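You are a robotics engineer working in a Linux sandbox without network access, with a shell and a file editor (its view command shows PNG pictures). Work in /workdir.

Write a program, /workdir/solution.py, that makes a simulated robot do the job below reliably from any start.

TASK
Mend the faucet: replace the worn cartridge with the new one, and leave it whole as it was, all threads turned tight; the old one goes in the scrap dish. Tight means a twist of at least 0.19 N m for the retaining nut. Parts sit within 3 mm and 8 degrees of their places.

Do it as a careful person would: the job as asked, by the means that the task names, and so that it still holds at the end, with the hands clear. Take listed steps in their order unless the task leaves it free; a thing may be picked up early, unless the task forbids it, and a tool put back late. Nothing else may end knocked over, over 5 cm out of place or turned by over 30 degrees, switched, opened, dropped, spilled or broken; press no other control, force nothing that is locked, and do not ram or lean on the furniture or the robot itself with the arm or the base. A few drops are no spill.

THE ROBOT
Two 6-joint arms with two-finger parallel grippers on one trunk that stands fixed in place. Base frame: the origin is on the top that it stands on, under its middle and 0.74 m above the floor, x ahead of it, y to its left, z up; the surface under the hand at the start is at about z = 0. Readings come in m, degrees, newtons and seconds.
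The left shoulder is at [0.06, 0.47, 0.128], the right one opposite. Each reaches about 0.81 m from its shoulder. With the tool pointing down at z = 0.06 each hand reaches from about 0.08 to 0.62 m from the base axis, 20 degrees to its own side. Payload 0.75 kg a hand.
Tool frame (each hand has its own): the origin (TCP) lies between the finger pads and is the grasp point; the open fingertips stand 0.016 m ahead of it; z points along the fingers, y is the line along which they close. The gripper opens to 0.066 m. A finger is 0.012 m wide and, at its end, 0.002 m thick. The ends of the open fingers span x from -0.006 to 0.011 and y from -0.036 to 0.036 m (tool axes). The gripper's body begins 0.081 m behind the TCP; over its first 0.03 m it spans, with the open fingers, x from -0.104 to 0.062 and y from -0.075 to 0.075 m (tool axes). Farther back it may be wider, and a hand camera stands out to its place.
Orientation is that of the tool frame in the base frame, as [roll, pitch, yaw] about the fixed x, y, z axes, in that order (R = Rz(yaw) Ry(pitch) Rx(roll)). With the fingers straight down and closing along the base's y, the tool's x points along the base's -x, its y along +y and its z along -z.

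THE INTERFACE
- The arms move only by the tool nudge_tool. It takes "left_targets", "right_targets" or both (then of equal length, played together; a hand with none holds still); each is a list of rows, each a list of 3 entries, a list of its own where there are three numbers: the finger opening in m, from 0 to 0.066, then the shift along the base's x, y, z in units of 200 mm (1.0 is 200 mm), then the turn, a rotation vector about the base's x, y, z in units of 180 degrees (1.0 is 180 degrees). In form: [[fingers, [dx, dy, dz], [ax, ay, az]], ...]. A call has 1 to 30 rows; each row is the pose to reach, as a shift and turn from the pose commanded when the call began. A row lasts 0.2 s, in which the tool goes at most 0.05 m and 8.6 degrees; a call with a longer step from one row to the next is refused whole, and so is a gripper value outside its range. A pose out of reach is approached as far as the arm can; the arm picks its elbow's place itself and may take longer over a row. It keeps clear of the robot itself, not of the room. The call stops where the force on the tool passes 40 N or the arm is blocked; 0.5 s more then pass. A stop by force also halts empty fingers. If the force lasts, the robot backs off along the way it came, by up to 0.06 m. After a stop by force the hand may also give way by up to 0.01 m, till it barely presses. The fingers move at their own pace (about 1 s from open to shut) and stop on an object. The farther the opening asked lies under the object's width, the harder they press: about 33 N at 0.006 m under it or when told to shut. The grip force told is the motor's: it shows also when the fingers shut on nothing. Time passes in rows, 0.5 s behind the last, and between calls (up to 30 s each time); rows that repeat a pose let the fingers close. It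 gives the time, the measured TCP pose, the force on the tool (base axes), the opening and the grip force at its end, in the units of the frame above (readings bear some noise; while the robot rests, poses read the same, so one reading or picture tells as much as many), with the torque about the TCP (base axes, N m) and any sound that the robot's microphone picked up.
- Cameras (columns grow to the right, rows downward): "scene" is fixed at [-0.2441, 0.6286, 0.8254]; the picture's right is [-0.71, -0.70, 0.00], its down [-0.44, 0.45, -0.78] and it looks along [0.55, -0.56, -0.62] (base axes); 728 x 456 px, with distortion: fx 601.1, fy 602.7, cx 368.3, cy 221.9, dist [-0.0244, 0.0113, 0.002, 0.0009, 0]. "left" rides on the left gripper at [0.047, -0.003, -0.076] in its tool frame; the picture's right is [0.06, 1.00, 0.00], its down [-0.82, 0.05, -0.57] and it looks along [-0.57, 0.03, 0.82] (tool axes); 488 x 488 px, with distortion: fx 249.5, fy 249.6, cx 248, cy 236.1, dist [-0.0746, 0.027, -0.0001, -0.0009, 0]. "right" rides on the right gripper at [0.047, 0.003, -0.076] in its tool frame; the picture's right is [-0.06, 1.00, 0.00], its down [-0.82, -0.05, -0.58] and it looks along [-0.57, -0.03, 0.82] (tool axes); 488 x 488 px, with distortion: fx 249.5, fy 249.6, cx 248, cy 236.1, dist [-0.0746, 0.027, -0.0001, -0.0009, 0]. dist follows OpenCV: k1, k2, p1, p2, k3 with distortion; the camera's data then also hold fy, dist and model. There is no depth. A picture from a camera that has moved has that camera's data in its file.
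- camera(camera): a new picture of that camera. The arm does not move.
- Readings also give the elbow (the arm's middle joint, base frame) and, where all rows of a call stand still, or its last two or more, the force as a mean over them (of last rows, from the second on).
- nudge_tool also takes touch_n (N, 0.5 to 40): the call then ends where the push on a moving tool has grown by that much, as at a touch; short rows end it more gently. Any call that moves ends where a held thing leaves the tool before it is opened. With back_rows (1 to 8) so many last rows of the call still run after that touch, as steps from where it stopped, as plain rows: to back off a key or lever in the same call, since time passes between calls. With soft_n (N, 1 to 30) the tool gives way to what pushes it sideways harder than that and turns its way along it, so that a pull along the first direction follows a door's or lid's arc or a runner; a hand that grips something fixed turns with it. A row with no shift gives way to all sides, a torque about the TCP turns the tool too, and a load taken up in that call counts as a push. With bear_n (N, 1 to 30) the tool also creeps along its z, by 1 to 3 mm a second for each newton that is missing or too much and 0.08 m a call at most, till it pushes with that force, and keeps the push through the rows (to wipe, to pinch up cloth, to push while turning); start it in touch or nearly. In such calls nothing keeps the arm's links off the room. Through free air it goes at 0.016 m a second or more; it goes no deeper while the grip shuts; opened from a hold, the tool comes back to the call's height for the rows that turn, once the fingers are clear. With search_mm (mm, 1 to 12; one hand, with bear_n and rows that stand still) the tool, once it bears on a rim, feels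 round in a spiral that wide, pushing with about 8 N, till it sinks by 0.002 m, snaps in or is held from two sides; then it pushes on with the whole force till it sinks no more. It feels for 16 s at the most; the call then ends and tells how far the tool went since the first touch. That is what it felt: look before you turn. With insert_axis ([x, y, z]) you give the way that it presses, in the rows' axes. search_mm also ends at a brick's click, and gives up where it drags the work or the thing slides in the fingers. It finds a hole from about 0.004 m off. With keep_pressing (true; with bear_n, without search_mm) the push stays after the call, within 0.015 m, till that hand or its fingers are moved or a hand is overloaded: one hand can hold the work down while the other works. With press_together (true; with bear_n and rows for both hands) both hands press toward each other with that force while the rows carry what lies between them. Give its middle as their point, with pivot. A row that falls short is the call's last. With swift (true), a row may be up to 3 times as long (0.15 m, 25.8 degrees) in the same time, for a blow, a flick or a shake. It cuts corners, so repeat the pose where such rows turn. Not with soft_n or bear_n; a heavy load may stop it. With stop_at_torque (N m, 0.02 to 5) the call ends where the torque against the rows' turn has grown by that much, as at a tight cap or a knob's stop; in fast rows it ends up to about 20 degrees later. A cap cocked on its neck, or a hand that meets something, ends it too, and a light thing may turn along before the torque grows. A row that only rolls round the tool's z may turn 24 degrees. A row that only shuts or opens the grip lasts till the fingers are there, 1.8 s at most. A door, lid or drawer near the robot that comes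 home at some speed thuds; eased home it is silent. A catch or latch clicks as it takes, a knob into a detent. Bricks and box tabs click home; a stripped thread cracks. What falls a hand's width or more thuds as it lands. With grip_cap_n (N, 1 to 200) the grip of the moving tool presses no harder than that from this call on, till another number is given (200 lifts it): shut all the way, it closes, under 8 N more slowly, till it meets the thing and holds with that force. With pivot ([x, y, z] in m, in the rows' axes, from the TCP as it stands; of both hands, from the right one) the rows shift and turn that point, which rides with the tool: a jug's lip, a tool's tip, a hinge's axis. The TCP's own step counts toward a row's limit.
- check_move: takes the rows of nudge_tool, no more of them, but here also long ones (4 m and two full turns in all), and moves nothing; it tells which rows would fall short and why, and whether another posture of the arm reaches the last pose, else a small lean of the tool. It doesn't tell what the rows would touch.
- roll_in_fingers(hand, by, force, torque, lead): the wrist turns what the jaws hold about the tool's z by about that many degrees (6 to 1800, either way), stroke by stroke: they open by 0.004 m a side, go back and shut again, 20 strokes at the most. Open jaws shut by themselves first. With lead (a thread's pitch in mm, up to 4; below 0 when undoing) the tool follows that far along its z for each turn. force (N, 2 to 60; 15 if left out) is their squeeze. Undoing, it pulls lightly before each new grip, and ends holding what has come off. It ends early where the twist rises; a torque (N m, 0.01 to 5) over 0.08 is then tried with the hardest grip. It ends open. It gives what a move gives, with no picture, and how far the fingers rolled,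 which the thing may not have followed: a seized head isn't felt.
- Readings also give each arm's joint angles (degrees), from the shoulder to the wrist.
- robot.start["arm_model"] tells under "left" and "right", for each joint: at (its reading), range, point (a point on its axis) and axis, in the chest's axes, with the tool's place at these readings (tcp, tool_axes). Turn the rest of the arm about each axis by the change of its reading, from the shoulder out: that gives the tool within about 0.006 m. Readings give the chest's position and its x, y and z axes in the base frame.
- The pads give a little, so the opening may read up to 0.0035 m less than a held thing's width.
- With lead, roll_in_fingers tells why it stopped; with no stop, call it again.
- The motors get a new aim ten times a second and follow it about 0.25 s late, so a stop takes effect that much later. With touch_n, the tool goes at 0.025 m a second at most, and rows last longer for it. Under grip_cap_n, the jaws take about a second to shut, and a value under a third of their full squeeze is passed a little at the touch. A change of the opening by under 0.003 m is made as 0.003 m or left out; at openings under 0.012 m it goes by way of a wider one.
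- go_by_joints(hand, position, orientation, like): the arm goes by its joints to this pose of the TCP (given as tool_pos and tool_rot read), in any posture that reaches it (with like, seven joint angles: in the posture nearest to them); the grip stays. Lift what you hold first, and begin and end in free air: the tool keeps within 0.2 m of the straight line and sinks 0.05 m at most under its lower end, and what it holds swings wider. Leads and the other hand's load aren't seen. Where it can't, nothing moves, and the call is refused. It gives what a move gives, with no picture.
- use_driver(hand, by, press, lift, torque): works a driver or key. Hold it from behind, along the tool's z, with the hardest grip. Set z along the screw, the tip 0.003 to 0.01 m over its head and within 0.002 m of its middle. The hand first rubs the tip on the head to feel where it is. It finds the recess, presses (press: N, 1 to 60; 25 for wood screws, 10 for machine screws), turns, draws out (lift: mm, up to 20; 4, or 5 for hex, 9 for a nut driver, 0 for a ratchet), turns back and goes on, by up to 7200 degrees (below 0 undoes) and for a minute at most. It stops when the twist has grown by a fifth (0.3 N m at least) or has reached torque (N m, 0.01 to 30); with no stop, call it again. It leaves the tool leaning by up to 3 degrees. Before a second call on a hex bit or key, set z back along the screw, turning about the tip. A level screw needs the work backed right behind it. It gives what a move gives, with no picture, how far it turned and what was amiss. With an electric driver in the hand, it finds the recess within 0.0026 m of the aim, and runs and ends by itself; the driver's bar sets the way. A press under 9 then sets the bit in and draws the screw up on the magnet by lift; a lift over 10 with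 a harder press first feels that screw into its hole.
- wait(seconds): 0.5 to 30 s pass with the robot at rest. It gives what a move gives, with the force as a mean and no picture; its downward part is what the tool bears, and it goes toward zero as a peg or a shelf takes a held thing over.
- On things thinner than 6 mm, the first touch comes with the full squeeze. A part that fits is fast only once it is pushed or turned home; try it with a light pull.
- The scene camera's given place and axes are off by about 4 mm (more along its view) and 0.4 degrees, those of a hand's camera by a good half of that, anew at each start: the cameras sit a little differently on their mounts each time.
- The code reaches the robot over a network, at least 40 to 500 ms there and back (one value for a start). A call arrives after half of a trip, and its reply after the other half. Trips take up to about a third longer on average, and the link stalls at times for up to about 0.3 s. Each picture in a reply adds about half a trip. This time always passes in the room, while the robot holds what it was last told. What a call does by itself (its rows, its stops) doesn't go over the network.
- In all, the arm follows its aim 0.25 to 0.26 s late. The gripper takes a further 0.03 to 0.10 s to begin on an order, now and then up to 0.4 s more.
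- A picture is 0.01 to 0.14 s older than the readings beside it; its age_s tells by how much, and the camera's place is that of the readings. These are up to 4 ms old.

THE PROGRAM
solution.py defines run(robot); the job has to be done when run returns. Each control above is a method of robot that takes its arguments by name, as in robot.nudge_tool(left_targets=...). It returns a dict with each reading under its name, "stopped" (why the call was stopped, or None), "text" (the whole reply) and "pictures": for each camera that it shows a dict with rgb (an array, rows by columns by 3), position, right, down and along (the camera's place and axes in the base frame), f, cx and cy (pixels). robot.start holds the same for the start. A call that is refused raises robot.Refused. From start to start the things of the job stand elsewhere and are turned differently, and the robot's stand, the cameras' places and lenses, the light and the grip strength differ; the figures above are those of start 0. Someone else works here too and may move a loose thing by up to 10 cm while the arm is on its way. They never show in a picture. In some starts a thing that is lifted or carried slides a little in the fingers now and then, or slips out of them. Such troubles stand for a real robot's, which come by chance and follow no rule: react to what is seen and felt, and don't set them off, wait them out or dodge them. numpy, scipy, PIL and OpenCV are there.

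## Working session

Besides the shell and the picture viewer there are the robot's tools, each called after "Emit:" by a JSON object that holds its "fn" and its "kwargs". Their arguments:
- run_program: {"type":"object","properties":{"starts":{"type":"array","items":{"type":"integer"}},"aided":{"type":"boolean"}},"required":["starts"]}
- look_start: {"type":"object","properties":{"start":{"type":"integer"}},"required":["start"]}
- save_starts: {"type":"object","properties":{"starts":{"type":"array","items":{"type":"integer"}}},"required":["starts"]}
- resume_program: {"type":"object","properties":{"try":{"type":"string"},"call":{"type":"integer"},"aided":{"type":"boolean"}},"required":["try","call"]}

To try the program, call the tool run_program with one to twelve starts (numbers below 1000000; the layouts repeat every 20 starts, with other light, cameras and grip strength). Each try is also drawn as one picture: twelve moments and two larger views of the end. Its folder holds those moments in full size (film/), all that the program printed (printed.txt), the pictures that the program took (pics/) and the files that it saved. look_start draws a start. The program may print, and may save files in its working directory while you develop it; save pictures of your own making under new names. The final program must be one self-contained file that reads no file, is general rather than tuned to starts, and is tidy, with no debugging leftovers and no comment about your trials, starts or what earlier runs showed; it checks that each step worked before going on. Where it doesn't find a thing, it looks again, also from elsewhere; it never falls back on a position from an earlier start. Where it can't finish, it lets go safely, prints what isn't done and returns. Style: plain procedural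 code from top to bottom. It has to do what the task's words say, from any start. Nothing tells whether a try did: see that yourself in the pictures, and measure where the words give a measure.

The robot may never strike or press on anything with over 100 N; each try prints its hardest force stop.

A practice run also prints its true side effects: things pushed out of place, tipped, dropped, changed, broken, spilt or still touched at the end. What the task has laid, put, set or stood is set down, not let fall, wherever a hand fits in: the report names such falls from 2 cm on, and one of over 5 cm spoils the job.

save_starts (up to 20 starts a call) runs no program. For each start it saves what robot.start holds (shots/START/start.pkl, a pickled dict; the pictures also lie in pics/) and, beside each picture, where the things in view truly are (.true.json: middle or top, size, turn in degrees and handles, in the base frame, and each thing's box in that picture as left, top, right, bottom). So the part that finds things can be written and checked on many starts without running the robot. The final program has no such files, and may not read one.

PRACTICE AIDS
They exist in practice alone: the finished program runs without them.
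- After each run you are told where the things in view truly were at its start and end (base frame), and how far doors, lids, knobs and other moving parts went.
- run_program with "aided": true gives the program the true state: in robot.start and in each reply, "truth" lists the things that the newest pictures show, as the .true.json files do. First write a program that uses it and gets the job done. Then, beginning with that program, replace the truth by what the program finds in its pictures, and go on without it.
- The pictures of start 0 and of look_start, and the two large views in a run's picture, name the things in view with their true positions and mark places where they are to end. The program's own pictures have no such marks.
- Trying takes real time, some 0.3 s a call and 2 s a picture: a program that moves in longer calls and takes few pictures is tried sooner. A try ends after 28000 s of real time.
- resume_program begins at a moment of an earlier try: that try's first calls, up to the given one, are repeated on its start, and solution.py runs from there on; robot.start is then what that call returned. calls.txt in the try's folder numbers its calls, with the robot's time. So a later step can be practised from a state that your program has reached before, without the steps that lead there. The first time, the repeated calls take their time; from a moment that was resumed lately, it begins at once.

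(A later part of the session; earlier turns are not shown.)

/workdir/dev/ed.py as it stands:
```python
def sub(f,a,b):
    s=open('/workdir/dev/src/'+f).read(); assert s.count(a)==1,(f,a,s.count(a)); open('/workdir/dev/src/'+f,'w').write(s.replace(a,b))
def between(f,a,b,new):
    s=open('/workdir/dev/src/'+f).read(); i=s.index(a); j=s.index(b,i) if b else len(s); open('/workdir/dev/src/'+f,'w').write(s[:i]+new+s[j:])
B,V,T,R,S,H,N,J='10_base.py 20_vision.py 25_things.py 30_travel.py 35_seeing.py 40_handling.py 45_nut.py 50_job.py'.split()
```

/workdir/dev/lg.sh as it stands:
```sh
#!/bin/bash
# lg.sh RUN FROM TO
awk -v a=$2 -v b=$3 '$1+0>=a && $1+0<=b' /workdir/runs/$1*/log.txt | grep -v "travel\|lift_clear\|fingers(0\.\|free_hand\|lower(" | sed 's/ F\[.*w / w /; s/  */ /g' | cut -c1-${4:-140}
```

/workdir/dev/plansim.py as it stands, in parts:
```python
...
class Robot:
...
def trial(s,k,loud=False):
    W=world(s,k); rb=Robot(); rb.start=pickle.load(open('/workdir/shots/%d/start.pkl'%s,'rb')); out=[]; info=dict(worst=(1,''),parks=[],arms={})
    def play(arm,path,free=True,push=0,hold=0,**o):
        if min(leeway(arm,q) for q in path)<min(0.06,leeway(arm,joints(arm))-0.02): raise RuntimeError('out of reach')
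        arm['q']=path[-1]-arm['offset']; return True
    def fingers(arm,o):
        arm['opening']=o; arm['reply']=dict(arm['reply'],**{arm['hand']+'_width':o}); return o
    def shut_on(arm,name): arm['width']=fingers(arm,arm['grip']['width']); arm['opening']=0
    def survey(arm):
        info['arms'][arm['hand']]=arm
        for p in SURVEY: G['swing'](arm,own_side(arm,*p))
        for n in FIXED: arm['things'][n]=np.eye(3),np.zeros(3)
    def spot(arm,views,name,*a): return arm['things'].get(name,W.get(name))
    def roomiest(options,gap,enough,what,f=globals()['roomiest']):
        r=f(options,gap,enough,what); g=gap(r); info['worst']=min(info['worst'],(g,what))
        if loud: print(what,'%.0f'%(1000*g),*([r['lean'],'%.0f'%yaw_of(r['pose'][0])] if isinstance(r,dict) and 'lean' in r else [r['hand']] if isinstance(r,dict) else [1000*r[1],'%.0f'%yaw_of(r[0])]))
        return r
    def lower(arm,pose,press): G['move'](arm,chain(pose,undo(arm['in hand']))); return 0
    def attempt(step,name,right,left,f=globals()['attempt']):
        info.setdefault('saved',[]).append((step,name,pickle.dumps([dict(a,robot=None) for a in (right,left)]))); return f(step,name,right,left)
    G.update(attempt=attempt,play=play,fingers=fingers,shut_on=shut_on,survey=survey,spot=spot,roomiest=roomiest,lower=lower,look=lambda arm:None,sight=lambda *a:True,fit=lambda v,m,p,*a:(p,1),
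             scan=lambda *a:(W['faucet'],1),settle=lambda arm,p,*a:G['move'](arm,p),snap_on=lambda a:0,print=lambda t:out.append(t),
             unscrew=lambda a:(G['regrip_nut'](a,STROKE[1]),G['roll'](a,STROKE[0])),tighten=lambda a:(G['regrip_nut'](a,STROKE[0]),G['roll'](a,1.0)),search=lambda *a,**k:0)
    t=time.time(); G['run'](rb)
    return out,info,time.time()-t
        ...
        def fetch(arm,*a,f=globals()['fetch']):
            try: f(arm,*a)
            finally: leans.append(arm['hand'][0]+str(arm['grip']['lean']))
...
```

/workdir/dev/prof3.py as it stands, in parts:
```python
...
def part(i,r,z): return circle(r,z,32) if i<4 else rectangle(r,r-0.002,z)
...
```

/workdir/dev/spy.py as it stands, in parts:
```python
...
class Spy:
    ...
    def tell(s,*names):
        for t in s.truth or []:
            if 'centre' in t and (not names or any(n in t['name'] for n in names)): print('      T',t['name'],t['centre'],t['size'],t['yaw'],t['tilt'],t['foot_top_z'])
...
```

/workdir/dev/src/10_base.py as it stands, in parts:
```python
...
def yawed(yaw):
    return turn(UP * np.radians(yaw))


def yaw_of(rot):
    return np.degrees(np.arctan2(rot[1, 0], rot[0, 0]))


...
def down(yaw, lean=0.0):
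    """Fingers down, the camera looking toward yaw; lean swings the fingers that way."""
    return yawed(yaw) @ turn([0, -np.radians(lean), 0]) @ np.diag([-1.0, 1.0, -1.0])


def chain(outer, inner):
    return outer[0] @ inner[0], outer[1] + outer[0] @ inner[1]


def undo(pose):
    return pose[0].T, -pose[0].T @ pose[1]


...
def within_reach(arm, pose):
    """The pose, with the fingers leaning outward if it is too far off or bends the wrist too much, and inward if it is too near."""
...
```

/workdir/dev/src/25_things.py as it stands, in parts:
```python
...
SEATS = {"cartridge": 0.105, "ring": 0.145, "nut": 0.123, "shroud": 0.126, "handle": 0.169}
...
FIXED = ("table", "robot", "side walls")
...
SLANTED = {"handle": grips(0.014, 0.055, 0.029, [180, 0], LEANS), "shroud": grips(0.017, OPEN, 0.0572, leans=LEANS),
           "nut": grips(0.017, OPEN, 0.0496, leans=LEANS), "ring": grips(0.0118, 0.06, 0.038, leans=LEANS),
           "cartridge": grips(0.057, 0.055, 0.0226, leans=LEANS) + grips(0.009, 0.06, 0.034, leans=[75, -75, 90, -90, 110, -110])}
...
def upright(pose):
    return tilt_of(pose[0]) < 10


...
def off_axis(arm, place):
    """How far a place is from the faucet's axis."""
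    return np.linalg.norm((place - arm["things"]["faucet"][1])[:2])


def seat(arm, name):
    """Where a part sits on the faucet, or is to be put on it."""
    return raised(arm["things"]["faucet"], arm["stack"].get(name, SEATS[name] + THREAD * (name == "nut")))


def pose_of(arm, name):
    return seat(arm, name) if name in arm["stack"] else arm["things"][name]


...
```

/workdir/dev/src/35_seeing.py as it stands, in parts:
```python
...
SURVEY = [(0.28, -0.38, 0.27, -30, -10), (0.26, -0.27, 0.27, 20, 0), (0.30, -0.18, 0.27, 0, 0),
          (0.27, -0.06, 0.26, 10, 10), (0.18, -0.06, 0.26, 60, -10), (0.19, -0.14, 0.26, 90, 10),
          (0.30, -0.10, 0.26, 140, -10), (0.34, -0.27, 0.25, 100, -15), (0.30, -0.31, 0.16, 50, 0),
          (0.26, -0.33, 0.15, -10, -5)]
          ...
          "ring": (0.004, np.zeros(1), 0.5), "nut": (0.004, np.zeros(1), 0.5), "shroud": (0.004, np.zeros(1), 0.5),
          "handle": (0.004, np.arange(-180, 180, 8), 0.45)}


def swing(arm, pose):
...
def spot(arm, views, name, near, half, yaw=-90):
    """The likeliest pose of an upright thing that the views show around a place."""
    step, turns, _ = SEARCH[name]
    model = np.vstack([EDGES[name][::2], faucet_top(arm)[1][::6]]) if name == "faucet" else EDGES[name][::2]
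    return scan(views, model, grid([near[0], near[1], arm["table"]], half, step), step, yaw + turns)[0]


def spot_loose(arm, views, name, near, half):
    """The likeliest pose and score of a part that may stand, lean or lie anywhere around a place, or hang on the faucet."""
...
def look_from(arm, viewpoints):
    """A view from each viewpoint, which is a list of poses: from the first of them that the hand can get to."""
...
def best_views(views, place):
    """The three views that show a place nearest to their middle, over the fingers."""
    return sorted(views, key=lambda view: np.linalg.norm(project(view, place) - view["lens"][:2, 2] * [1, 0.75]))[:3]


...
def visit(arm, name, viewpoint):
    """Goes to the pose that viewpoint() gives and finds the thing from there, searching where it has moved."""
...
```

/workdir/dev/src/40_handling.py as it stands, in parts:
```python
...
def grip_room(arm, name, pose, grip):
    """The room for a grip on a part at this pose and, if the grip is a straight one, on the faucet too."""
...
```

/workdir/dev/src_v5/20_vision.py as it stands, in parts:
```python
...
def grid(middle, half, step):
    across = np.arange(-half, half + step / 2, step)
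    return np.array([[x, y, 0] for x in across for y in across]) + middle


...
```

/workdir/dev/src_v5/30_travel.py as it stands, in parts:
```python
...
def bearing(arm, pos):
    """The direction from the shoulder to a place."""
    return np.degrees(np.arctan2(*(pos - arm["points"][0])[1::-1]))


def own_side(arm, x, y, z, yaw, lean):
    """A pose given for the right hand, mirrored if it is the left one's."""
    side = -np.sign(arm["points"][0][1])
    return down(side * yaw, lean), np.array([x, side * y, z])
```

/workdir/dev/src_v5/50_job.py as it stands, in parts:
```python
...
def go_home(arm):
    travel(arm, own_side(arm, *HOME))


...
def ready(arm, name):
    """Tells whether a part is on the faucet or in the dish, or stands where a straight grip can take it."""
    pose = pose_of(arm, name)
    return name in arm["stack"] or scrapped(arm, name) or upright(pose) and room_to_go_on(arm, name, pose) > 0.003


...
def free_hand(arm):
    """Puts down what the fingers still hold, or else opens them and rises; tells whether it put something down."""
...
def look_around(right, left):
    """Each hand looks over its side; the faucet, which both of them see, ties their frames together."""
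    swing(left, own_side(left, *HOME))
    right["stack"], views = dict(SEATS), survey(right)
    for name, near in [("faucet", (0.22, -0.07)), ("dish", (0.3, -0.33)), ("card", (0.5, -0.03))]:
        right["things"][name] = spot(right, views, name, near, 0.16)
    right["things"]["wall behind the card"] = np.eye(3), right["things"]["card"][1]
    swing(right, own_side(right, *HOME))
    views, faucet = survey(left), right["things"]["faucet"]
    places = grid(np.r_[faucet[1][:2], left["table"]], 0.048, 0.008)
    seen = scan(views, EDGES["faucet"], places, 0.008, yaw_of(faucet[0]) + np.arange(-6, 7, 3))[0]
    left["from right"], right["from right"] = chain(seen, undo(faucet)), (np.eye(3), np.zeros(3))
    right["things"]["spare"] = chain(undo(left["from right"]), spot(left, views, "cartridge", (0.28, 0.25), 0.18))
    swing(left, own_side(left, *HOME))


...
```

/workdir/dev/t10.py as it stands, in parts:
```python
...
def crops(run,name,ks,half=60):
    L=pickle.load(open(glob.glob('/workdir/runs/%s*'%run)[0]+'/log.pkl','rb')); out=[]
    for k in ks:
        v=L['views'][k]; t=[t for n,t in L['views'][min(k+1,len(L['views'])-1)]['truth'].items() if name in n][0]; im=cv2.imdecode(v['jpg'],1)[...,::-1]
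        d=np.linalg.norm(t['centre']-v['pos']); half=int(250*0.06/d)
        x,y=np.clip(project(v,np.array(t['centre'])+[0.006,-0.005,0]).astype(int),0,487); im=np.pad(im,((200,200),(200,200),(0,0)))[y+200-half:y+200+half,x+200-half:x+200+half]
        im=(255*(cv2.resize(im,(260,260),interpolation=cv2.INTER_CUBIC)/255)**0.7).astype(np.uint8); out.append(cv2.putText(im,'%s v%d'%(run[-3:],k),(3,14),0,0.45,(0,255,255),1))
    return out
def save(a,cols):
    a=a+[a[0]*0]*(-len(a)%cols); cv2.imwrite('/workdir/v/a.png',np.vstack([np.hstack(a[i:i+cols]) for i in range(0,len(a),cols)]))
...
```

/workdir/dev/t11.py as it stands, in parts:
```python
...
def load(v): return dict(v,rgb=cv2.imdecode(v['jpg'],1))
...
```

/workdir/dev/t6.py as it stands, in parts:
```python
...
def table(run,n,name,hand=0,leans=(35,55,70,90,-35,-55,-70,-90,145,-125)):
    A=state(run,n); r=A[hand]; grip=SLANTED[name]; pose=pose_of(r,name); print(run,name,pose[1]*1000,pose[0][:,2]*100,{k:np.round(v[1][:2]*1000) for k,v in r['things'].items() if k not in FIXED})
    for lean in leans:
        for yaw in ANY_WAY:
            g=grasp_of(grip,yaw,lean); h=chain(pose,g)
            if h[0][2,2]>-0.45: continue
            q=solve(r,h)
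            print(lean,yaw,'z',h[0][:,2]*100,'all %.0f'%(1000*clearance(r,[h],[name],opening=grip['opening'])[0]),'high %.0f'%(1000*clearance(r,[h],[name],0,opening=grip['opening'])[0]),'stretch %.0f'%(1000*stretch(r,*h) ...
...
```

```bash
cd /workdir/dev; cat stub_faults.py; cat t10.py; cat t11.py | head -30; cat dbg.py
```

```text
import sys,zlib; sys.path.insert(0,'/workdir/dev')
import numpy as np, harness as H
def run(robot):
    rng=np.random.default_rng(zlib.crc32(np.ascontiguousarray(robot.start['pictures']['scene']['rgb']).tobytes()))
    seq=[('handle','park'),('shroud','park'),('nut','park'),('ring','park'),('cartridge','scrap'),('cartridge','fetch'),('cartridge','mount'),('ring','mount'),('nut','mount'),('shroud','mount'),('handle','mount')]
    H.FAULTS[:]=[(seq[i][0],round(rng.uniform(0.05,0.24),3),seq[i][1]) for i in sorted(rng.choice(len(seq),3,replace=False))]
    print(H.FAULTS); H.run(robot); print('left over',H.FAULTS)
from dbg import *
import cv2
def crops(run,name,ks,half=60):
    L=pickle.load(open(glob.glob('/workdir/runs/%s*'%run)[0]+'/log.pkl','rb')); out=[]
    for k in ks:
        v=L['views'][k]; t=[t for n,t in L['views'][min(k+1,len(L['views'])-1)]['truth'].items() if name in n][0]; im=cv2.imdecode(v['jpg'],1)[...,::-1]
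        d=np.linalg.norm(t['centre']-v['pos']); half=int(250*0.06/d)
        x,y=np.clip(project(v,np.array(t['centre'])+[0.006,-0.005,0]).astype(int),0,487); im=np.pad(im,((200,200),(200,200),(0,0)))[y+200-half:y+200+half,x+200-half:x+200+half]
        im=(255*(cv2.resize(im,(260,260),interpolation=cv2.INTER_CUBIC)/255)**0.7).astype(np.uint8); out.append(cv2.putText(im,'%s v%d'%(run[-3:],k),(3,14),0,0.45,(0,255,255),1))
    return out
def save(a,cols):
    a=a+[a[0]*0]*(-len(a)%cols); cv2.imwrite('/workdir/v/a.png',np.vstack([np.hstack(a[i:i+cols]) for i in range(0,len(a),cols)]))
if __name__=='__main__':
    save(crops('039_start100','shroud',[28,29,30,38,39])+crops('039_start102','shroud',[28,29,30,31,32])+crops('038_start100','shroud',[34,35,36,37,38]),5)
"""Replays the logged searches' first look with the present code."""
from dbg import *
import cv2,re,sys
cv2.setNumThreads(1)
def load(v): return dict(v,rgb=cv2.imdecode(v['jpg'],1))
def replay(run,name,n0,n1,wide):
    right,left,L=state(run,n1); right['shunned']=[]
    views=[load(v) for v in L['views'] if n0<v['n']<=n1 and v['hand']=='right'][1:]
    place=pose_of(right,name)[1]; middle=np.array([0.3,-0.188,0])
    t=[t for k,t in views[-1]['truth'].items() if name in k and (name!='cartridge' or t['tilt']>20)][0]
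    if wide: pose,score=max((spot_loose(right,best_views(views,tile),name,tile,0.08) for tile in grid(middle,0.32,0.16) if tile[0]<0.6),key=lambda p:p[1])
    else: pose,score=spot_loose(right,views,name,place,0.2)
    print(run,name,n1,len(views),'wide' if wide else 'near','%.2f'%score,(pose[1]+0.017*pose[0][:,2])*1000,'tilt %.0f yaw %.0f'%(tilt_of(pose[0]),np.degrees(np.arctan2(pose[0][1,2],pose[0][0,2]))),'true',t['centre'],t['tilt'],t['yaw'],flush=True)
C=[('039_start100','shroud',78,86,0),('039_start100','shroud',86,106,1),('039_start102','shroud',80,88,0),('039_start102','shroud',98,106,0),('039_start131','cartridge',188,196,0),('039_start131','cartridge',196,216,1),('039_start101','cartridge',263,271,0),('039_start101','cartridge',271,291,1),('039_start103','cartridge',286,294,0)]
if __name__=='__main__':
    for c in C[int(sys.argv[1])::2]: replay(*c)
import sys,glob,pickle,numpy as np
G={}
for f in sorted(glob.glob('/workdir/dev/src/*.py')): exec(compile(open(f).read(),f,'exec'),G)
globals().update({k:v for k,v in G.items() if k[0]!='_'})
np.set_printoptions(precision=1,suppress=True,linewidth=200)
def state(run,n):
    L=pickle.load(open(glob.glob('/workdir/runs/%s*'%run)[0]+'/log.pkl','rb')); A=pickle.loads(L['states'][n])
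    for h,a in A.items(): a['reply']={h+'_width':a['opening']}
    return A['right'],A['left'],L
```

```bash
cd /workdir; for f in runs/0[2-4]*/log.txt; do awk -v f=$(echo $f | cut -d/ -f2) '/STOP.*(injected|left the tool)/{want=1; next} /Mishap: the .* slipped/{name=$5; n=$1} /^ *[0-9]+ +T /{last[$3" "$4]=$0} /search\(/ && want{want=0; pend=1} /(take_off|put_on|scrap|fetch)\(|END|Mishap.*(found|room)/ && pend{pend=0; for(k in last) if(index(k,name)) if(name!="cartridge" || last[k]+0>=n) print f, last[k]}' $f; done | sed 's/  */ /g; s/_start/_/' | awk '{print $5,$10,$1,$6,$7,$8}' | sort -k1,1 -k2,2n | awk '{s[$1]=s[$1]" "$2} END{for(k in s) print k":"s[k]}'
```

```text
shroud: 0 0 0 34 34 35 90 90 90 90
nut: 0 0 0 0 0 0 0 0 0 1
cartridge: 0 0 90
ring: 0 0 90 180 180 180
leaflet: 0
handle: 38 173 173
```

```bash
cd /workdir; grep -H "T faucet handle" runs/0[2-4]*/log.txt | awk '$(NF-2)>12' | sed 's/  */ /g; s/runs.//; s/.log.txt//' | awk '{a[$1]=$0} END{for(k in a) print a[k]}' | sort; grep -h "handle" runs/0[3-4]*/printed.txt | grep "^\[(" | cut -c1-140
```

```text
036_start124: 50 T faucet handle [0.23, -0.138, 0.01] 151.0 30 [-0.029, 0.049]
036_start125: 33 T faucet handle [0.397, -0.136, 0.039] 169.0 38 [-0.004, 0.083]
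036_start126: 32 T faucet handle [-0.015, -0.331, 0.012] 119.0 84 [-0.011, 0.035]
036_start127: 32 T faucet handle [0.368, -0.212, 0.014] -161.0 173 [-0.011, 0.038]
036_start128: 48 T faucet handle [-0.001, -0.242, 0.01] 33.0 30 [-0.029, 0.049]
036_start129: 32 T faucet handle [-0.039, -0.256, 0.014] -5.0 173 [-0.011, 0.038]
037_start113: 265 T faucet handle [0.326, -0.099, 0.01] -125.0 30 [-0.029, 0.049]
[('cartridge', 0.085, 'scrap'), ('nut', 0.052, 'mount'), ('handle', 0.197, 'mount')]
```

```bash
cd /workdir/dev; cat > e3.py <<'E'
from ed import *
between(S,'def search(','def visit(','''def note_part(arm, name, pose):
    """Notes where a part has been found: on its seat, or loose."""
    if upright(pose) and off_axis(arm, pose[1]) < 0.004 and abs(pose[1][2] - seat(arm, name)[1][2]) < 0.01:
        arm["stack"][name] = seat(arm, name)[1][2] - arm["things"]["faucet"][1][2]
        arm["things"].pop(name, None)
    else:
        arm["stack"].pop(name, None)
        arm["things"][name] = pose


def search(arm, name, wide):
    """Looks for a thing that isn't at its place: from several sides around it, or over the arm's half of the table.

    Notes the likeliest pose and tells whether the thing shows clearly there.
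    """
    (rot, place), middle = pose_of(arm, name), np.array([0.3, 0.4 * arm["points"][0][1], 0.0])
    if wide:
        views = look_from(arm, [[own_side(arm, *viewpoint)] for viewpoint in SURVEY[:8]])
    else:
        views = look_from(arm, [[within_reach(arm, (down(yaw), (place + share * (middle - place)) * [1, 1, 0] + yawed(yaw) @ [-0.05, 0, 0.28]))
                                 for share in np.arange(0, 1.1, 0.2)] for yaw in bearing(arm, place) + np.array([70, -10, -100])])
    if name not in SEATS:
        arm["things"][name] = spot(arm, views, name, *((middle, 0.4) if wide else (place, 0.16)), yaw_of(rot))
        return True
    if off_axis(arm, place) < 0.08:
        faucet = arm["things"]["faucet"]
        arm["things"]["faucet"] = spot(arm, views, "faucet", faucet[1], 0.04, yaw_of(faucet[0]))
    if wide:
        tiles = [tile for tile in grid(middle, 0.32, 0.16) if tile[0] < 0.6]
        pose, score = max((spot_loose(arm, best_views(views, tile), name, tile, 0.08) for tile in tiles), key=lambda pair: pair[1])
    else:
        pose, score = spot_loose(arm, views, name, place, 0.2)
    if score < 0.55 and not wide:
        return search(arm, name, wide=True)
    note_part(arm, name, pose)
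    return score >= 0.55


''')
between(J,'def choose_arm','def fetch','''def tell(left, right):
    """Passes on to the left arm what the right one knows."""
    left["stack"] = dict(right["stack"])
    left["things"] = {name: left["things"][name] if name in FIXED else chain(left["from right"], pose) for name, pose in right["things"].items()}


def choose_arm(name, right, left):
    """The nearer of the arms that can take a part."""
    tell(left, right)
    return roomiest([right, left] if right["things"][name][1][1] < 0 else [left, right],
                    lambda arm: max(grip_room(arm, name, arm["things"][name], grip) for grip in SLANTED[name]), 0.005, "to take the " + name)


''')
between(J,'def attempt','            if ready(','''def attempt(step, name, right, left):
    """Runs a step of the right hand with a part, which is fetched first where it lies awkwardly or out of reach.

    After a mishap the hand is freed, the part is searched for, if need be by the left hand too, and the step begins anew.
    """
    arm, mishaps, lost = right, 0, False
    for _ in range(12):
        try:
            if lost and not free_hand(arm) and (not search(arm, name, wide=mishaps % 3 == 0) or mishaps == 4) and arm is right:
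                go_home(right)
                tell(left, right)
                arm = left
                if not search(left, name, wide=True):
                    tell(left, right)
            lost = False
            if arm is left:
                note_part(right, name, chain(undo(left["from right"]), pose_of(left, name)))
                go_home(left)
                arm = right
''')
E
PYTHONPATH=. python e3.py; sed -n '/^def attempt/,/^# ---/p' src/50_job.py; cp stub_faults.py ../solution.py; export OMP_NUM_THREADS=1; python plansim.py one 4 0 | tail -2
```

```text
def attempt(step, name, right, left):
    """Runs a step of the right hand with a part, which is fetched first where it lies awkwardly or out of reach.

    After a mishap the hand is freed, the part is searched for, if need be by the left hand too, and the step begins anew.
    """
    arm, mishaps, lost = right, 0, False
    for _ in range(12):
        try:
            if lost and not free_hand(arm) and (not search(arm, name, wide=mishaps % 3 == 0) or mishaps == 4) and arm is right:
                go_home(right)
                tell(left, right)
                arm = left
                if not search(left, name, wide=True):
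                    tell(left, right)
            lost = False
            if arm is left:
                note_part(right, name, chain(undo(left["from right"]), pose_of(left, name)))
                go_home(left)
                arm = right
            if ready(right, name):
                return step(right, name)
            if choose_arm(name, right, left) is left:
                go_home(right)
                arm = left
            fetch(arm, name, right)
        except (RuntimeError, right["robot"].Refused) as trouble:
            print("Mishap: %s." % trouble)
            mishaps, lost = mishaps + 1, True
            if mishaps == 7:
                break
    raise RuntimeError("the tries with the %s keep failing" % name)


# ---------------------------------------------------------------- the job
['The faucet is mended.']
{'faucet': (array([176.,  14.]), -162), 'dish': (array([ 282., -329.]), -91), 'cartridge': (array([253., 204.]), -69), 'card': (array([515.,  -4.]), -88)}
```

```bash
cd /workdir/dev; cat > e4.py <<'E'
from ed import *
between(S,'def search(','def visit(','''def search(arm, name, wide, least=0.0):
    """Looks for a thing that isn't at its place: from several sides around it, or over the arm's half of the table.

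    Tells the score of its likeliest pose, and notes that pose if the score is no less than least.
    """
    (rot, place), middle = pose_of(arm, name), np.array([0.3, 0.4 * arm["points"][0][1], 0.0])
    if wide:
        views = look_from(arm, [[own_side(arm, *viewpoint)] for viewpoint in SURVEY[:8]])
    else:
        views = look_from(arm, [[within_reach(arm, (down(yaw), (place + share * (middle - place)) * [1, 1, 0] + yawed(yaw) @ [-0.05, 0, 0.28]))
                                 for share in np.arange(0, 1.1, 0.2)] for yaw in bearing(arm, place) + np.array([70, -10, -100])])
    if name not in SEATS:
        arm["things"][name], score = spot(arm, views, name, *((middle, 0.4) if wide else (place, 0.16)), yaw_of(rot))
        return score
    if off_axis(arm, place) < 0.08:
        faucet = arm["things"]["faucet"]
        arm["things"]["faucet"] = spot(arm, views, "faucet", faucet[1], 0.04, yaw_of(faucet[0]))[0]
    if wide:
        tiles = [tile for tile in grid(middle, 0.32, 0.16) if tile[0] < 0.6]
        pose, score = max((spot_loose(arm, best_views(views, tile), name, tile, 0.08) for tile in tiles), key=lambda pair: pair[1])
    else:
        pose, score = spot_loose(arm, views, name, place, 0.2)
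    if score < CLEAR and not wide:
        return search(arm, name, wide=True)
    if score >= least:
        note_part(arm, name, pose)
    return score


''')
sub(S,'''"""The likeliest pose of an upright thing that the views show around a place."""''','''"""The likeliest pose and score of an upright thing around a place."""''')
sub(S,'step, yaw + turns)[0]','step, yaw + turns)')
sub(S,'''"handle": (0.004, np.arange(-180, 180, 8), 0.45)}
''','''"handle": (0.004, np.arange(-180, 180, 8), 0.45)}
CLEAR = 0.55         # the score at which a lost part counts as found
''')
sub(J,'spot(right, views, name, near, 0.16)','spot(right, views, name, near, 0.16)[0]')
sub(J,'(0.28, 0.25), 0.18))','(0.28, 0.25), 0.18)[0])')
between(J,'def choose_arm','def choose_arm','''def take_turns(arm, name, right, left):
    """An arm passes on what it knows of a part and goes out of the way; gives the other arm."""
    if arm is left:
        note_part(right, name, chain(undo(left["from right"]), pose_of(left, name)))
    else:
        tell(left, right)
    go_home(arm)
    return right if arm is left else left


''')
between(J,'''    After a mishap the hand is freed''','''            fetch(arm, name, right)
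        except''','''    After a mishap the hand is freed, the part is searched for, if need be by the other hand too, and the step begins anew.
    """
    arm, mishaps, lost = right, 0, False
    for _ in range(12):
        try:
            if lost and not free_hand(arm):
                score = search(arm, name, wide=mishaps % 3 == 0)
                if score < CLEAR or mishaps == 4:
                    arm = take_turns(arm, name, right, left)
                    search(arm, name, wide=True, least=min(score, CLEAR))
            lost = False
            if arm is left:
                arm = take_turns(left, name, right, left)
            if ready(right, name):
                return step(right, name)
            if choose_arm(name, right, left) is left:
                arm = take_turns(right, name, right, left)
''')
E
PYTHONPATH=. python e4.py; sed -i "s/def spot(arm,views,name,\*a): return arm\['things'\].get(name,W.get(name))/def spot(arm,views,name,*a): return arm['things'].get(name,W.get(name)),1/; s/search=lambda \*a,\*\*k:0/search=lambda *a,**k:1/" plansim.py; grep -n "spot(" src/*.py | cut -c1-150; export OMP_NUM_THREADS=1; python plansim.py one 4 0 | tail -2
```

```text
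src/35_seeing.py:37:def spot(arm, views, name, near, half, yaw=-90):
src/35_seeing.py:122:        arm["things"][name], score = spot(arm, views, name, *((middle, 0.4) if wide else (place, 0.16)), yaw_of(rot))
src/35_seeing.py:126:        arm["things"]["faucet"] = spot(arm, views, "faucet", faucet[1], 0.04, yaw_of(faucet[0]))[0]
src/50_job.py:112:        right["things"][name] = spot(right, views, name, near, 0.16)[0]
src/50_job.py:119:    right["things"]["spare"] = chain(undo(left["from right"]), spot(left, views, "cartridge", (0.28, 0.25), 0.18)[0])
['The faucet is mended.']
{'faucet': (array([176.,  14.]), -162), 'dish': (array([ 282., -329.]), -91), 'cartridge': (array([253., 204.]), -69), 'card': (array([515.,  -4.]), -88)}
```

Emit:
{"fn": "run_program", "kwargs": {"starts": [154,155,156,157,158,159], "aided": true}}

```text
start 154: the program ran to its end; ended at 1701 s after 870 calls; force stops 0; side effects: none; picture: runs/049_start154/film.png
truly, at the start (base frame, m): faucet body middle [0.232, -0.071, 0.065], turned -74.0 degrees; new cartridge middle [0.355, 0.231, 0.042], turned -110.0 degrees; chrome shroud middle [0.246, -0.119, 0.143], turned -74.0 degrees; faucet handle middle [0.238, -0.091, 0.189], turned -74.0 degrees; worn cartridge middle [0.246, -0.119, 0.147], turned -74.0 degrees; scrap dish top [0.4, -0.312, 0.004], turned -73.0 degrees; scrap dish middle [0.4, -0.312, 0.014], turned -73.0 degrees
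truly, at the end (base frame, m): faucet body middle [0.232, -0.071, 0.065], turned -74.0 degrees; new cartridge middle [0.246, -0.119, 0.147], turned -74.0 degrees; chrome shroud middle [0.246, -0.12, 0.143], turned -73.0 degrees; retaining nut middle [0.246, -0.119, 0.14], turned 162.0 degrees; faucet handle middle [0.164, -0.178, 0.031], turned 171.0 degrees; worn cartridge middle [0.401, -0.319, 0.046], turned -157.0 degrees; scrap dish top [0.403, -0.321, 0.004], turned -75.0 degrees; scrap dish middle [0.403, -0.321, 0.014], turned -75.0 degrees
[('ring', 0.089, 'park'), ('nut', 0.166, 'mount'), ('handle', 0.202, 'mount')]
Mishap: the ring slipped in the fingers.
Mishap: the ring slipped in the fingers.
Mishap: the nut slipped in the fingers.
Mishap: the handle slipped in the fingers.
Mishap: the handle doesn't go onto its seat.
Mishap: the handle slipped in the fingers.
Mishap: the handle isn't found.
Mishap: the handle isn't between the fingers.
Mishap: there is no room to take the handle.
Mishap: the handle doesn't go onto its seat.
Stopped, because the tries with the handle keep failing. Not done: put the handle on.
calls 870 real 1325 s
left over []

start 155: the program ran to its end; ended at 851 s after 413 calls; force stops 0; side effects: none; picture: runs/049_start155/film.png
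truly, at the start (base frame, m): faucet body middle [0.145, -0.081, 0.065], turned -96.0 degrees; new cartridge middle [0.172, 0.2, 0.042], turned -95.0 degrees; chrome shroud middle [0.14, -0.131, 0.143], turned -96.0 degrees; faucet handle middle [0.143, -0.102, 0.189], turned -96.0 degrees; worn cartridge middle [0.14, -0.131, 0.147], turned -96.0 degrees; scrap dish top [0.199, -0.302, 0.004], turned -109.0 degrees; scrap dish middle [0.199, -0.302, 0.014], turned -109.0 degrees; faucet leaflet middle [0.396, -0.037, 0.133], turned -87.0 degrees
truly, at the end (base frame, m): faucet body middle [0.145, -0.081, 0.065], turned -96.0 degrees; new cartridge middle [0.059, -0.04, 0.018], turned -16.0 degrees; pressure ring middle [0.421, -0.326, 0.004], turned -87.0 degrees; chrome shroud middle [0.301, -0.432, 0.017], turned -111.0 degrees; retaining nut middle [0.421, -0.431, 0.017], turned -23.0 degrees; faucet handle middle [0.343, -0.369, 0.019], turned 144.0 degrees; worn cartridge middle [0.205, -0.29, 0.046], turned -129.0 degrees; scrap dish top [0.199, -0.302, 0.004], turned -109.0 degrees; scrap dish middle [0.199, -0.302, 0.014], turned -109.0 degrees; faucet leaflet middle [0.396, -0.037, 0.133], turned -87.0 degrees
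[('ring', 0.209, 'park'), ('cartridge', 0.221, 'mount'), ('shroud', 0.238, 'mount')]
Mishap: the ring slipped in the fingers.
Mishap: the cartridge slipped in the fingers.
Mishap: there is no room to take the cartridge.
Mishap: there is no room to take the cartridge.
Mishap: there is no room to take the cartridge.
Mishap: there is no room to take the cartridge.
Mishap: there is no room to take the cartridge.
Mishap: there is no room to take the cartridge.
Stopped, because the tries with the cartridge keep failing. Not done: put the cartridge on, put the ring on, put the nut on, put the shroud on, put the handle on.
calls 413 real 829 s
left over [('shroud', 0.238, 'mount')]

start 156: the program ran to its end; ended at 1693 s after 852 calls; force stops 0; side effects: none; picture: runs/049_start156/film.png
truly, at the start (base frame, m): faucet body middle [0.225, -0.054, 0.065], turned -138.0 degrees; new cartridge middle [0.273, 0.232, 0.042], turned -84.0 degrees; chrome shroud middle [0.187, -0.088, 0.143], turned -138.0 degrees; faucet handle middle [0.209, -0.069, 0.189], turned -138.0 degrees; worn cartridge middle [0.187, -0.088, 0.147], turned -138.0 degrees; scrap dish top [0.298, -0.336, 0.004], turned -80.0 degrees; scrap dish middle [0.298, -0.336, 0.014], turned -80.0 degrees
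truly, at the end (base frame, m): faucet body middle [0.225, -0.055, 0.065], turned -138.0 degrees; new cartridge middle [0.187, -0.088, 0.147], turned -139.0 degrees; chrome shroud middle [0.187, -0.088, 0.143], turned -14.0 degrees; retaining nut middle [0.187, -0.088, 0.14], turned 108.0 degrees; faucet handle middle [0.076, -0.207, 0.01], turned 22.0 degrees; worn cartridge middle [0.3, -0.335, 0.046], turned -151.0 degrees; scrap dish top [0.298, -0.336, 0.004], turned -80.0 degrees; scrap dish middle [0.298, -0.336, 0.014], turned -80.0 degrees
[('ring', 0.081, 'park'), ('nut', 0.087, 'mount'), ('shroud', 0.207, 'mount')]
Mishap: the ring slipped in the fingers.
Mishap: the ring slipped in the fingers.
Mishap: the nut slipped in the fingers.
Mishap: the shroud slipped in the fingers.
Mishap: the handle doesn't go onto its seat.
Mishap: the handle isn't between the fingers.
Mishap: there is no room to take the handle.
Mishap: there is no room to take the handle.
Mishap: there is no room to take the handle.
Mishap: there is no room to take the handle.
Mishap: there is no room to take the handle.
Stopped, because the tries with the handle keep failing. Not done: put the handle on.
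calls 852 real 1276 s
left over []

start 157: the program ran to its end; ended at 992 s after 541 calls; force stops 0; side effects: none; picture: runs/049_start157/film.png
truly, at the start (base frame, m): faucet body middle [0.21, 0.063, 0.065], turned -83.0 degrees; new cartridge middle [0.236, 0.241, 0.042], turned -111.0 degrees; chrome shroud middle [0.216, 0.013, 0.143], turned -83.0 degrees; faucet handle middle [0.213, 0.042, 0.189], turned -83.0 degrees; worn cartridge middle [0.216, 0.013, 0.147], turned -83.0 degrees; scrap dish top [0.269, -0.34, 0.004], turned -71.0 degrees; faucet leaflet middle [0.487, -0.018, 0.133], turned -88.0 degrees; scrap dish middle [0.269, -0.34, 0.014], turned -71.0 degrees
truly, at the end (base frame, m): faucet body middle [0.21, 0.063, 0.065], turned -83.0 degrees; new cartridge middle [0.216, 0.013, 0.147], turned 97.0 degrees; chrome shroud middle [0.216, 0.013, 0.143], turned -84.0 degrees; faucet handle middle [0.213, 0.042, 0.189], turned -84.0 degrees; worn cartridge middle [0.273, -0.34, 0.046], turned -147.0 degrees; scrap dish top [0.27, -0.34, 0.004], turned -71.0 degrees; scrap dish middle [0.27, -0.34, 0.014], turned -71.0 degrees
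[('nut', 0.081, 'park'), ('cartridge', 0.174, 'fetch'), ('ring', 0.113, 'mount')]
Mishap: the nut slipped in the fingers.
Mishap: the cartridge slipped in the fingers.
Mishap: the ring slipped in the fingers.
The faucet is mended.
calls 541 real 633 s
left over []

start 158: the program ran to its end; ended at 1873 s after 728 calls; force stops 0; side effects: none; picture: runs/049_start158/film.png
truly, at the start (base frame, m): faucet body middle [0.148, -0.045, 0.065], turned -86.0 degrees; new cartridge middle [0.222, 0.175, 0.042], turned -91.0 degrees; chrome shroud middle [0.152, -0.095, 0.143], turned -86.0 degrees; faucet handle middle [0.15, -0.066, 0.189], turned -86.0 degrees; scrap dish top [0.224, -0.36, 0.004], turned -90.0 degrees; scrap dish middle [0.224, -0.36, 0.014], turned -90.0 degrees
truly, at the end (base frame, m): faucet body middle [0.148, -0.045, 0.065], turned -86.0 degrees; new cartridge middle [0.222, 0.175, 0.042], turned -91.0 degrees; chrome shroud middle [0.152, -0.095, 0.143], turned -86.0 degrees; retaining nut middle [0.152, -0.095, 0.14], turned -86.0 degrees; faucet handle middle [0.169, -0.395, 0.035], turned 159.0 degrees; worn cartridge middle [0.152, -0.095, 0.147], turned -86.0 degrees; scrap dish top [0.226, -0.36, 0.004], turned -89.0 degrees; scrap dish middle [0.226, -0.36, 0.014], turned -89.0 degrees; faucet leaflet middle [0.448, -0.064, 0.133], turned -90.0 degrees
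[('handle', 0.2, 'park'), ('nut', 0.157, 'park'), ('nut', 0.133, 'mount')]
Mishap: the handle slipped in the fingers.
Mishap: there is no room to take the handle.
Mishap: the handle isn't found.
Mishap: the handle isn't found.
Mishap: the handle isn't found.
Mishap: the handle isn't found.
Mishap: the handle isn't found.
Stopped, because the tries with the handle keep failing. Not done: take the handle off, take the shroud off, take the nut off, take the ring off, put the worn cartridge in the dish, put the cartridge on, put the ring on, put the nut on, put the shroud on, put the handle on.
calls 728 real 1622 s
left over [('nut', 0.157, 'park'), ('nut', 0.133, 'mount')]

start 159: the program ran to its end; ended at 1003 s after 533 calls; force stops 0; side effects: none; picture: runs/049_start159/film.png
truly, at the start (base frame, m): faucet body middle [0.253, -0.096, 0.065], turned -79.0 degrees; new cartridge middle [0.236, 0.227, 0.042], turned -114.0 degrees; chrome shroud middle [0.263, -0.145, 0.143], turned -79.0 degrees; faucet handle middle [0.257, -0.117, 0.189], turned -79.0 degrees; worn cartridge middle [0.263, -0.145, 0.147], turned -79.0 degrees; scrap dish top [0.297, -0.342, 0.004], turned -88.0 degrees; scrap dish middle [0.297, -0.342, 0.014], turned -88.0 degrees
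truly, at the end (base frame, m): faucet body middle [0.253, -0.096, 0.065], turned -79.0 degrees; new cartridge middle [0.262, -0.146, 0.147], turned 101.0 degrees; chrome shroud middle [0.262, -0.146, 0.143], turned -79.0 degrees; faucet handle middle [0.257, -0.117, 0.189], turned -79.0 degrees; worn cartridge middle [0.3, -0.344, 0.046], turned -151.0 degrees; scrap dish top [0.298, -0.342, 0.004], turned -88.0 degrees; scrap dish middle [0.298, -0.342, 0.014], turned -88.0 degrees
[('ring', 0.147, 'park'), ('cartridge', 0.182, 'fetch'), ('ring', 0.082, 'mount')]
Mishap: the ring slipped in the fingers.
Mishap: the cartridge slipped in the fingers.
Mishap: the ring slipped in the fingers.
The faucet is mended.
calls 533 real 659 s
left over []
```

```bash
cd /workdir/dev; python - <<'E'
from t10 import *
import json
L=pickle.load(open('/workdir/runs/049_start157/log.pkl','rb'))
ks=[k for k,v in enumerate(L['views']) if any('new cartridge' in n for n in v['truth']) and np.linalg.norm(v['truth']['new cartridge']['centre']-v['pos'])<0.2]
print(ks)
print(L['views'][ks[0]]['truth']['new cartridge'])
save(crops('049_start157','new cartridge',ks[:15]),5)
E
```

```text
[51, 52, 53, 58, 59, 60, 61, 62, 63, 64, 65, 66, 77, 78, 79, 83, 84, 85, 89, 90, 91, 95, 96, 97]
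{'name': 'new cartridge', 'centre': [0.236, 0.241, 0.042], 'size': [0.035, 0.042, 0.084], 'yaw': -111.0, 'tilt': 0, 'foot_top_z': [0.0, 0.084]}
```

View /workdir/v/a.png

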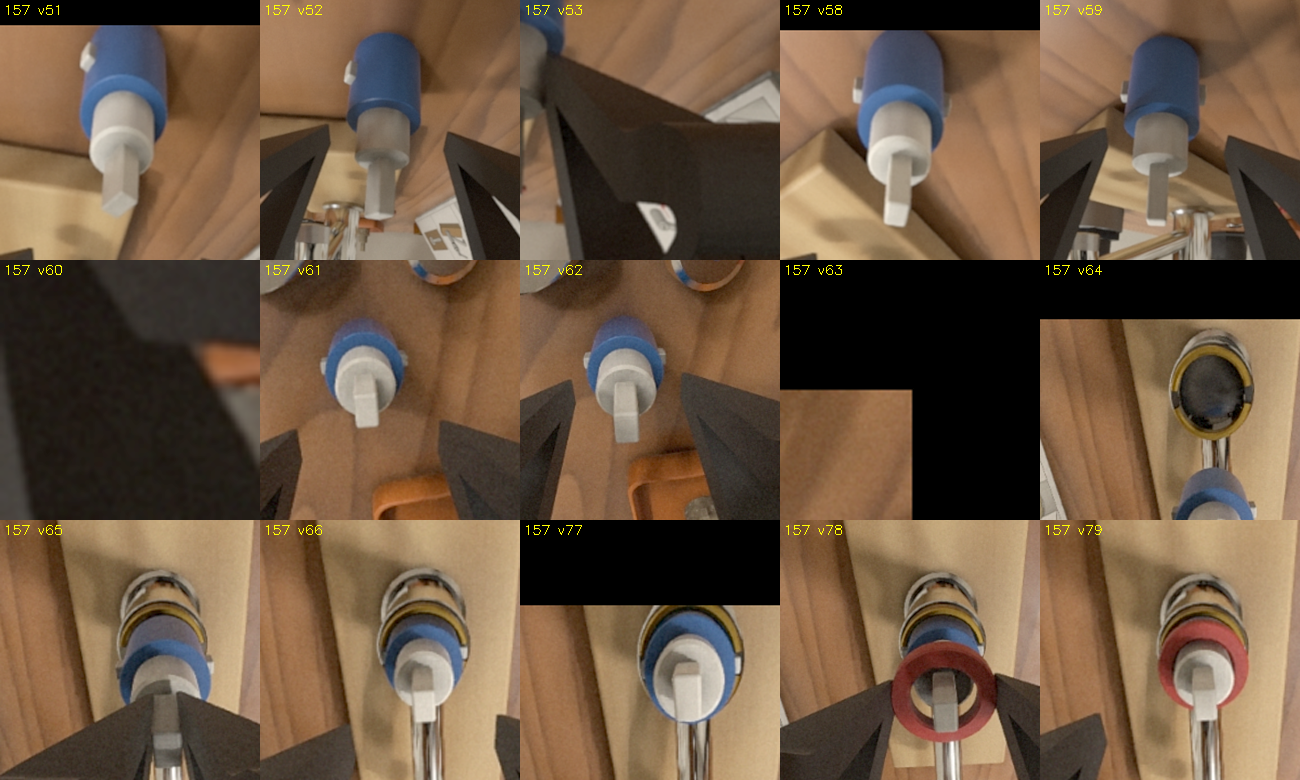

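```bash
cd /workdir; grep -n "!!" runs/049_start156/log.txt | head -6; N=$(grep "!!" runs/049_start156/log.txt | sed -n 5p | awk '{print $1}'); dev/lg.sh 049_start156 $((N-22)) $((N+40)) 170 | grep -v "scan#" | head -70
```

```text
128: 172  !! Mishap: the ring slipped in the fingers.
172: 220  !! Mishap: the ring slipped in the fingers.
336: 396  !! Mishap: the nut slipped in the fingers.
430: 505  !! Mishap: the shroud slipped in the fingers.
491: 573  !! Mishap: the handle doesn't go onto its seat.
509: 586  !! Mishap: the handle isn't between the fingers.
 551 fit#101 v[101] 48 0.89 [191.1 -91.1 -0.7] y-138.9 t[0. 0.] d [-0.7 0.1 0. ] 0.1
 551 fit#102 v[101] 136 1.01 [191.6 -91.4 -0.7] y-138.9 t[0. 0.] d [-0.2 -0.2 0. ] 0.0
 551 SIGHT faucet ['shroud'] 1 True 1.04
 551 put_on(handle) right
 551 pick(handle) right
 554 fit#103 v[102] 114 1.06 [ 101. -198.6 -0.7] y21.3 t[0. 0.] d [-0.1 0. 0. ] -0.2
 554 SIGHT handle 1 True 1.06
 557 fit#104 v[102, 103] 114 1.07 [ 101.5 -198.5 0.8] y21.4 t[0. 0.] d [0.6 0.1 1.5] 0.2
 557 SIGHT handle 2 True 1.07
 558 settle([ 101.5 -198.5 20.8] y21.4 t[0. 0.]) -> [ 101.1 -198.7 20.5] y21.2 t[-0.1 -0. ] w 54.9
 559 fingers(0) -> 0.0279 [ 101.9 -198.5 20.9] y21.3 t[0.2 0. ] w 27.9
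 560 fit#105 v[104] 114 1.05 [ 102.1 -198.3 0.8] y21.5 t[0. 0.] d [0.6 0.2 0. ] 0.1
 561 H faucet handle below TCP 21.6 tilt 34 z -0.012 w 29.1 
 561 mount() right
 564 fit#106 v[105] 48 0.75 [184.7 -95.7 -0.7] y-139.1 t[0. 0.] d [-7. -4.3 0. ] -0.2
 564 fit#107 v[105] 136 1.17 [191.7 -91.4 -0.7] y-139.1 t[0. 0.] d [0.1 0. 0. ] 0.0
 564 SIGHT faucet ['shroud'] 1 True 1.03
 564 fit#108 v[105] 114 0.24 [219.1 -67.7 213.4] y-140.2 t[-0.8 2.2] d [-3.5 -2.9 3.6] -1.1
 566 H faucet handle below TCP 20.3 tilt 32 z 0.157 w 29.1 SLID
 571 settle([191.8 -91.1 213.5] y-139.3 t[-0.2 -0.1], 0.0005) -> [191.8 -90.5 218.1] y-139.3 t[0.2 0.4] w 29.1
 572 ENTRY handle v106 true off [3.9 2.7] est [-0.6 0.5] inhand [ 0.2 -0.2 20.1] dyaw -1.0 tilt 32 z 157.0 est 198.6
 573 !! Mishap: the handle doesn't go onto its seat.
 574 MISS 13.3
 574 park() right
 574 set_down([ 100. -200. -0.7] y21.8 t[0. 0.]) right
 578 H faucet handle below TCP 19.5 tilt 29 z -0.029 w 29.1 SLID
 581 put_on(handle) right
 581 pick(handle) right
 583 fit#109 v[107] 114 0.48 [ 95.5 -201.5 -0.7] y25.9 t[0. 0.] d [-6. -1.6 0. ] 4.1
 583 SIGHT handle 1 True 0.48
 586 fit#110 v[107, 108] 114 0.35 [ 95.6 -201.6 0.7] y26.6 t[0. 0.] d [ 0.1 -0.1 1.4] 0.7
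 586 SIGHT handle 2 False 0.35
 586 !! Mishap: the handle isn't between the fingers.
 590 search(handle) right
 598 search(handle) right
```

```bash
cd /workdir; grep -H " H " runs/04[0-9]*/log.txt | awk '{for(i=1;i<=NF;i++) if($i=="tilt" && $(i+1)>=5) print}' | sed 's/  */ /g; s/runs.//; s/.log.txt//; s/below TCP//' | cut -c1-100; echo; for p in handle shroud nut ring cartridge; do echo $p $(grep -h " H .*$p" runs/04[0-9]*/log.txt | grep -v SLID | awk '{for(i=1;i<=NF;i++) if($i=="TCP") printf "%d ", $(i+1)}'); done | cut -c1-420
```

```text
041_start141: 447 H faucet handle  37.4 tilt 41 z -0.026 w 25.2 SLID
041_start141: 448 H faucet handle  21.7 tilt 15 z -0.015 w 25.2 SLID
041_start141: 449 H faucet handle  19.5 tilt 10 z -0.011 w 25.2 SLID
041_start141: 458 H faucet handle  21.3 tilt 12 z 0.013 w 24.8 SLID
041_start141: 461 H faucet handle  18.3 tilt 9 z -0.009 w 24.8 SLID
041_start141: 463 H faucet handle  20.8 tilt 11 z 0.011 w 24.8 SLID
041_start141: 466 H faucet handle  18.4 tilt 8 z -0.008 w 24.8 SLID
041_start141: 473 H faucet handle  19.3 tilt 9 z -0.009 w 24.8 
041_start143: 371 H pressure ring  19.5 tilt 179 z 0.052 w 37.4 
041_start143: 372 H pressure ring  20.4 tilt 116 z 0.193 w 37.4 SLID
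041_start143: 390 H pressure ring  20.0 tilt 117 z 0.022 w 37.4 SLID
041_start143: 397 H pressure ring  19.7 tilt 115 z 0.024 w 37.4 SLID
041_start143: 405 H pressure ring  17.6 tilt 110 z -0.003 w 37.4 SLID
041_start143: 406 H pressure ring  15.5 tilt 108 z -0.004 w 37.4 SLID
048_start151: 144 H retaining nut  15.3 tilt 6 z 0.023 w 49.6 SLID
049_start154: 557 H faucet handle  11.5 tilt 173 z 0.019 w 30.7 
049_start154: 558 H faucet handle  13.8 tilt 176 z 0.194 w 30.7 SLID
049_start154: 559 H faucet handle  10.8 tilt 172 z 0.202 w 30.7 SLID
049_start154: 562 H faucet handle  13.3 tilt 174 z 0.198 w 30.7 SLID
049_start154: 570 H faucet handle  15.9 tilt 180 z 0.178 w 30.7 SLID
049_start154: 571 H faucet handle  36.9 tilt 136 z 0.128 w 30.7 SLID
049_start154: 572 H faucet handle  37.3 tilt 134 z 0.123 w 30.7 SLID
049_start154: 840 H faucet handle  8.7 tilt 173 z 0.017 w 30.9 
049_start154: 853 H faucet handle  12.5 tilt 178 z 0.178 w 30.8 SLID
049_start154: 854 H faucet handle  12.5 tilt 178 z 0.178 w 30.8 
049_start154: 860 H faucet handle  8.8 tilt 173 z 0.023 w 30.9 SLID
049_start154: 861 H faucet handle  -0.3 tilt 153 z -0.003 w 30.8 SLID
049_start154: 862 H faucet handle  -2.3 tilt 148 z -0.009 w 30.8 SLID
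049_start154: 863 H faucet handle  -3.7 tilt 144 z -0.013 w 30.8 SLID
049_start155: 186 H pressure ring  11.7 tilt 180 z 0.031 w 37.4 
049_start155: 188 H pressure ring  12.4 tilt 178 z 0.316 w 37.4 SLID
049_start155: 190 H pressure ring  10.0 tilt 179 z 0.031 w 37.4 SLID
049_start156: 246 H pressure ring  12.9 tilt 179 z 0.027 w 37.8 
049_start156: 267 H pressure ring  13.3 tilt 180 z 0.027 w 37.2 
049_start156: 365 H pressure ring  10.8 tilt 180 z 0.027 w 37.5 
049_start156: 367 H pressure ring  13.9 tilt 179 z 0.212 w 37.5 SLID
049_start156: 561 H faucet handle  21.6 tilt 34 z -0.012 w 29.1 
049_start156: 566 H faucet handle  20.3 tilt 32 z 0.157 w 29.1 SLID
049_start156: 578 H faucet handle  19.5 tilt 29 z -0.029 w 29.1 SLID

handle 0 2 1 0 0 1 -1 0 1 2 0 0 2 4 1 0 3 1 1 3 19 0 1 9 -1 2 1 0 2 4 5 5 4 3 0 1 0 0 3 3 2 1 3 2 0 2 1 2 4 6 11 8 12 0 1 21 2 0 0 2 1
shroud 6 5 4 5 5 6 5 2 4 6 4 4 6 8 8 6 6 6 8 7 4 6 14 6 6 4 4 8 8 8 9 9 9 7 7 53 6 5 7 8 6 5 8 10 5 5 6 6 9 9 4 4 4 6 4 5 6 8
nut 6 4 5 6 5 4 4 0 6 7 3 5 8 6 5 9 7 5 8 7 5 14 6 4 49 7 7 18 8 8 10 10 5 7 8 8 6 6 7 8 6 4 7 9 5 4 5 7 10 9 11 9 4 6 6 8 6 4 8 8 7 8
ring 13 13 11 15 13 14 12 12 13 10 12 12 16 15 13 15 16 12 14 12 12 19 20 19 13 12 10 14 13 14 17 15 14 17 15 15 12 12 17 15 16 14 15 14 13 13 13 14 18 16 16 16 12 11 12 11 12 12 13 10 13 13 13 16 11 15 13 14
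cartridge 38 18 37 36 19 39 37 18 35 35 17 35 37 19 37 40 18 35 36 32 41 39 19 38 38 18 39 38 17 39 35 19 37 44 23 46 37 20 37 36 20 37 37 13 39 39 17 42 39 23 39 38 15 39 34 19 38 38 20 43 39 21 40 50 18 39 35 14 36 38 35 20 36 39 18 41 38 19 35 36 22 37 37 18 18 38 39 17 17 37
```

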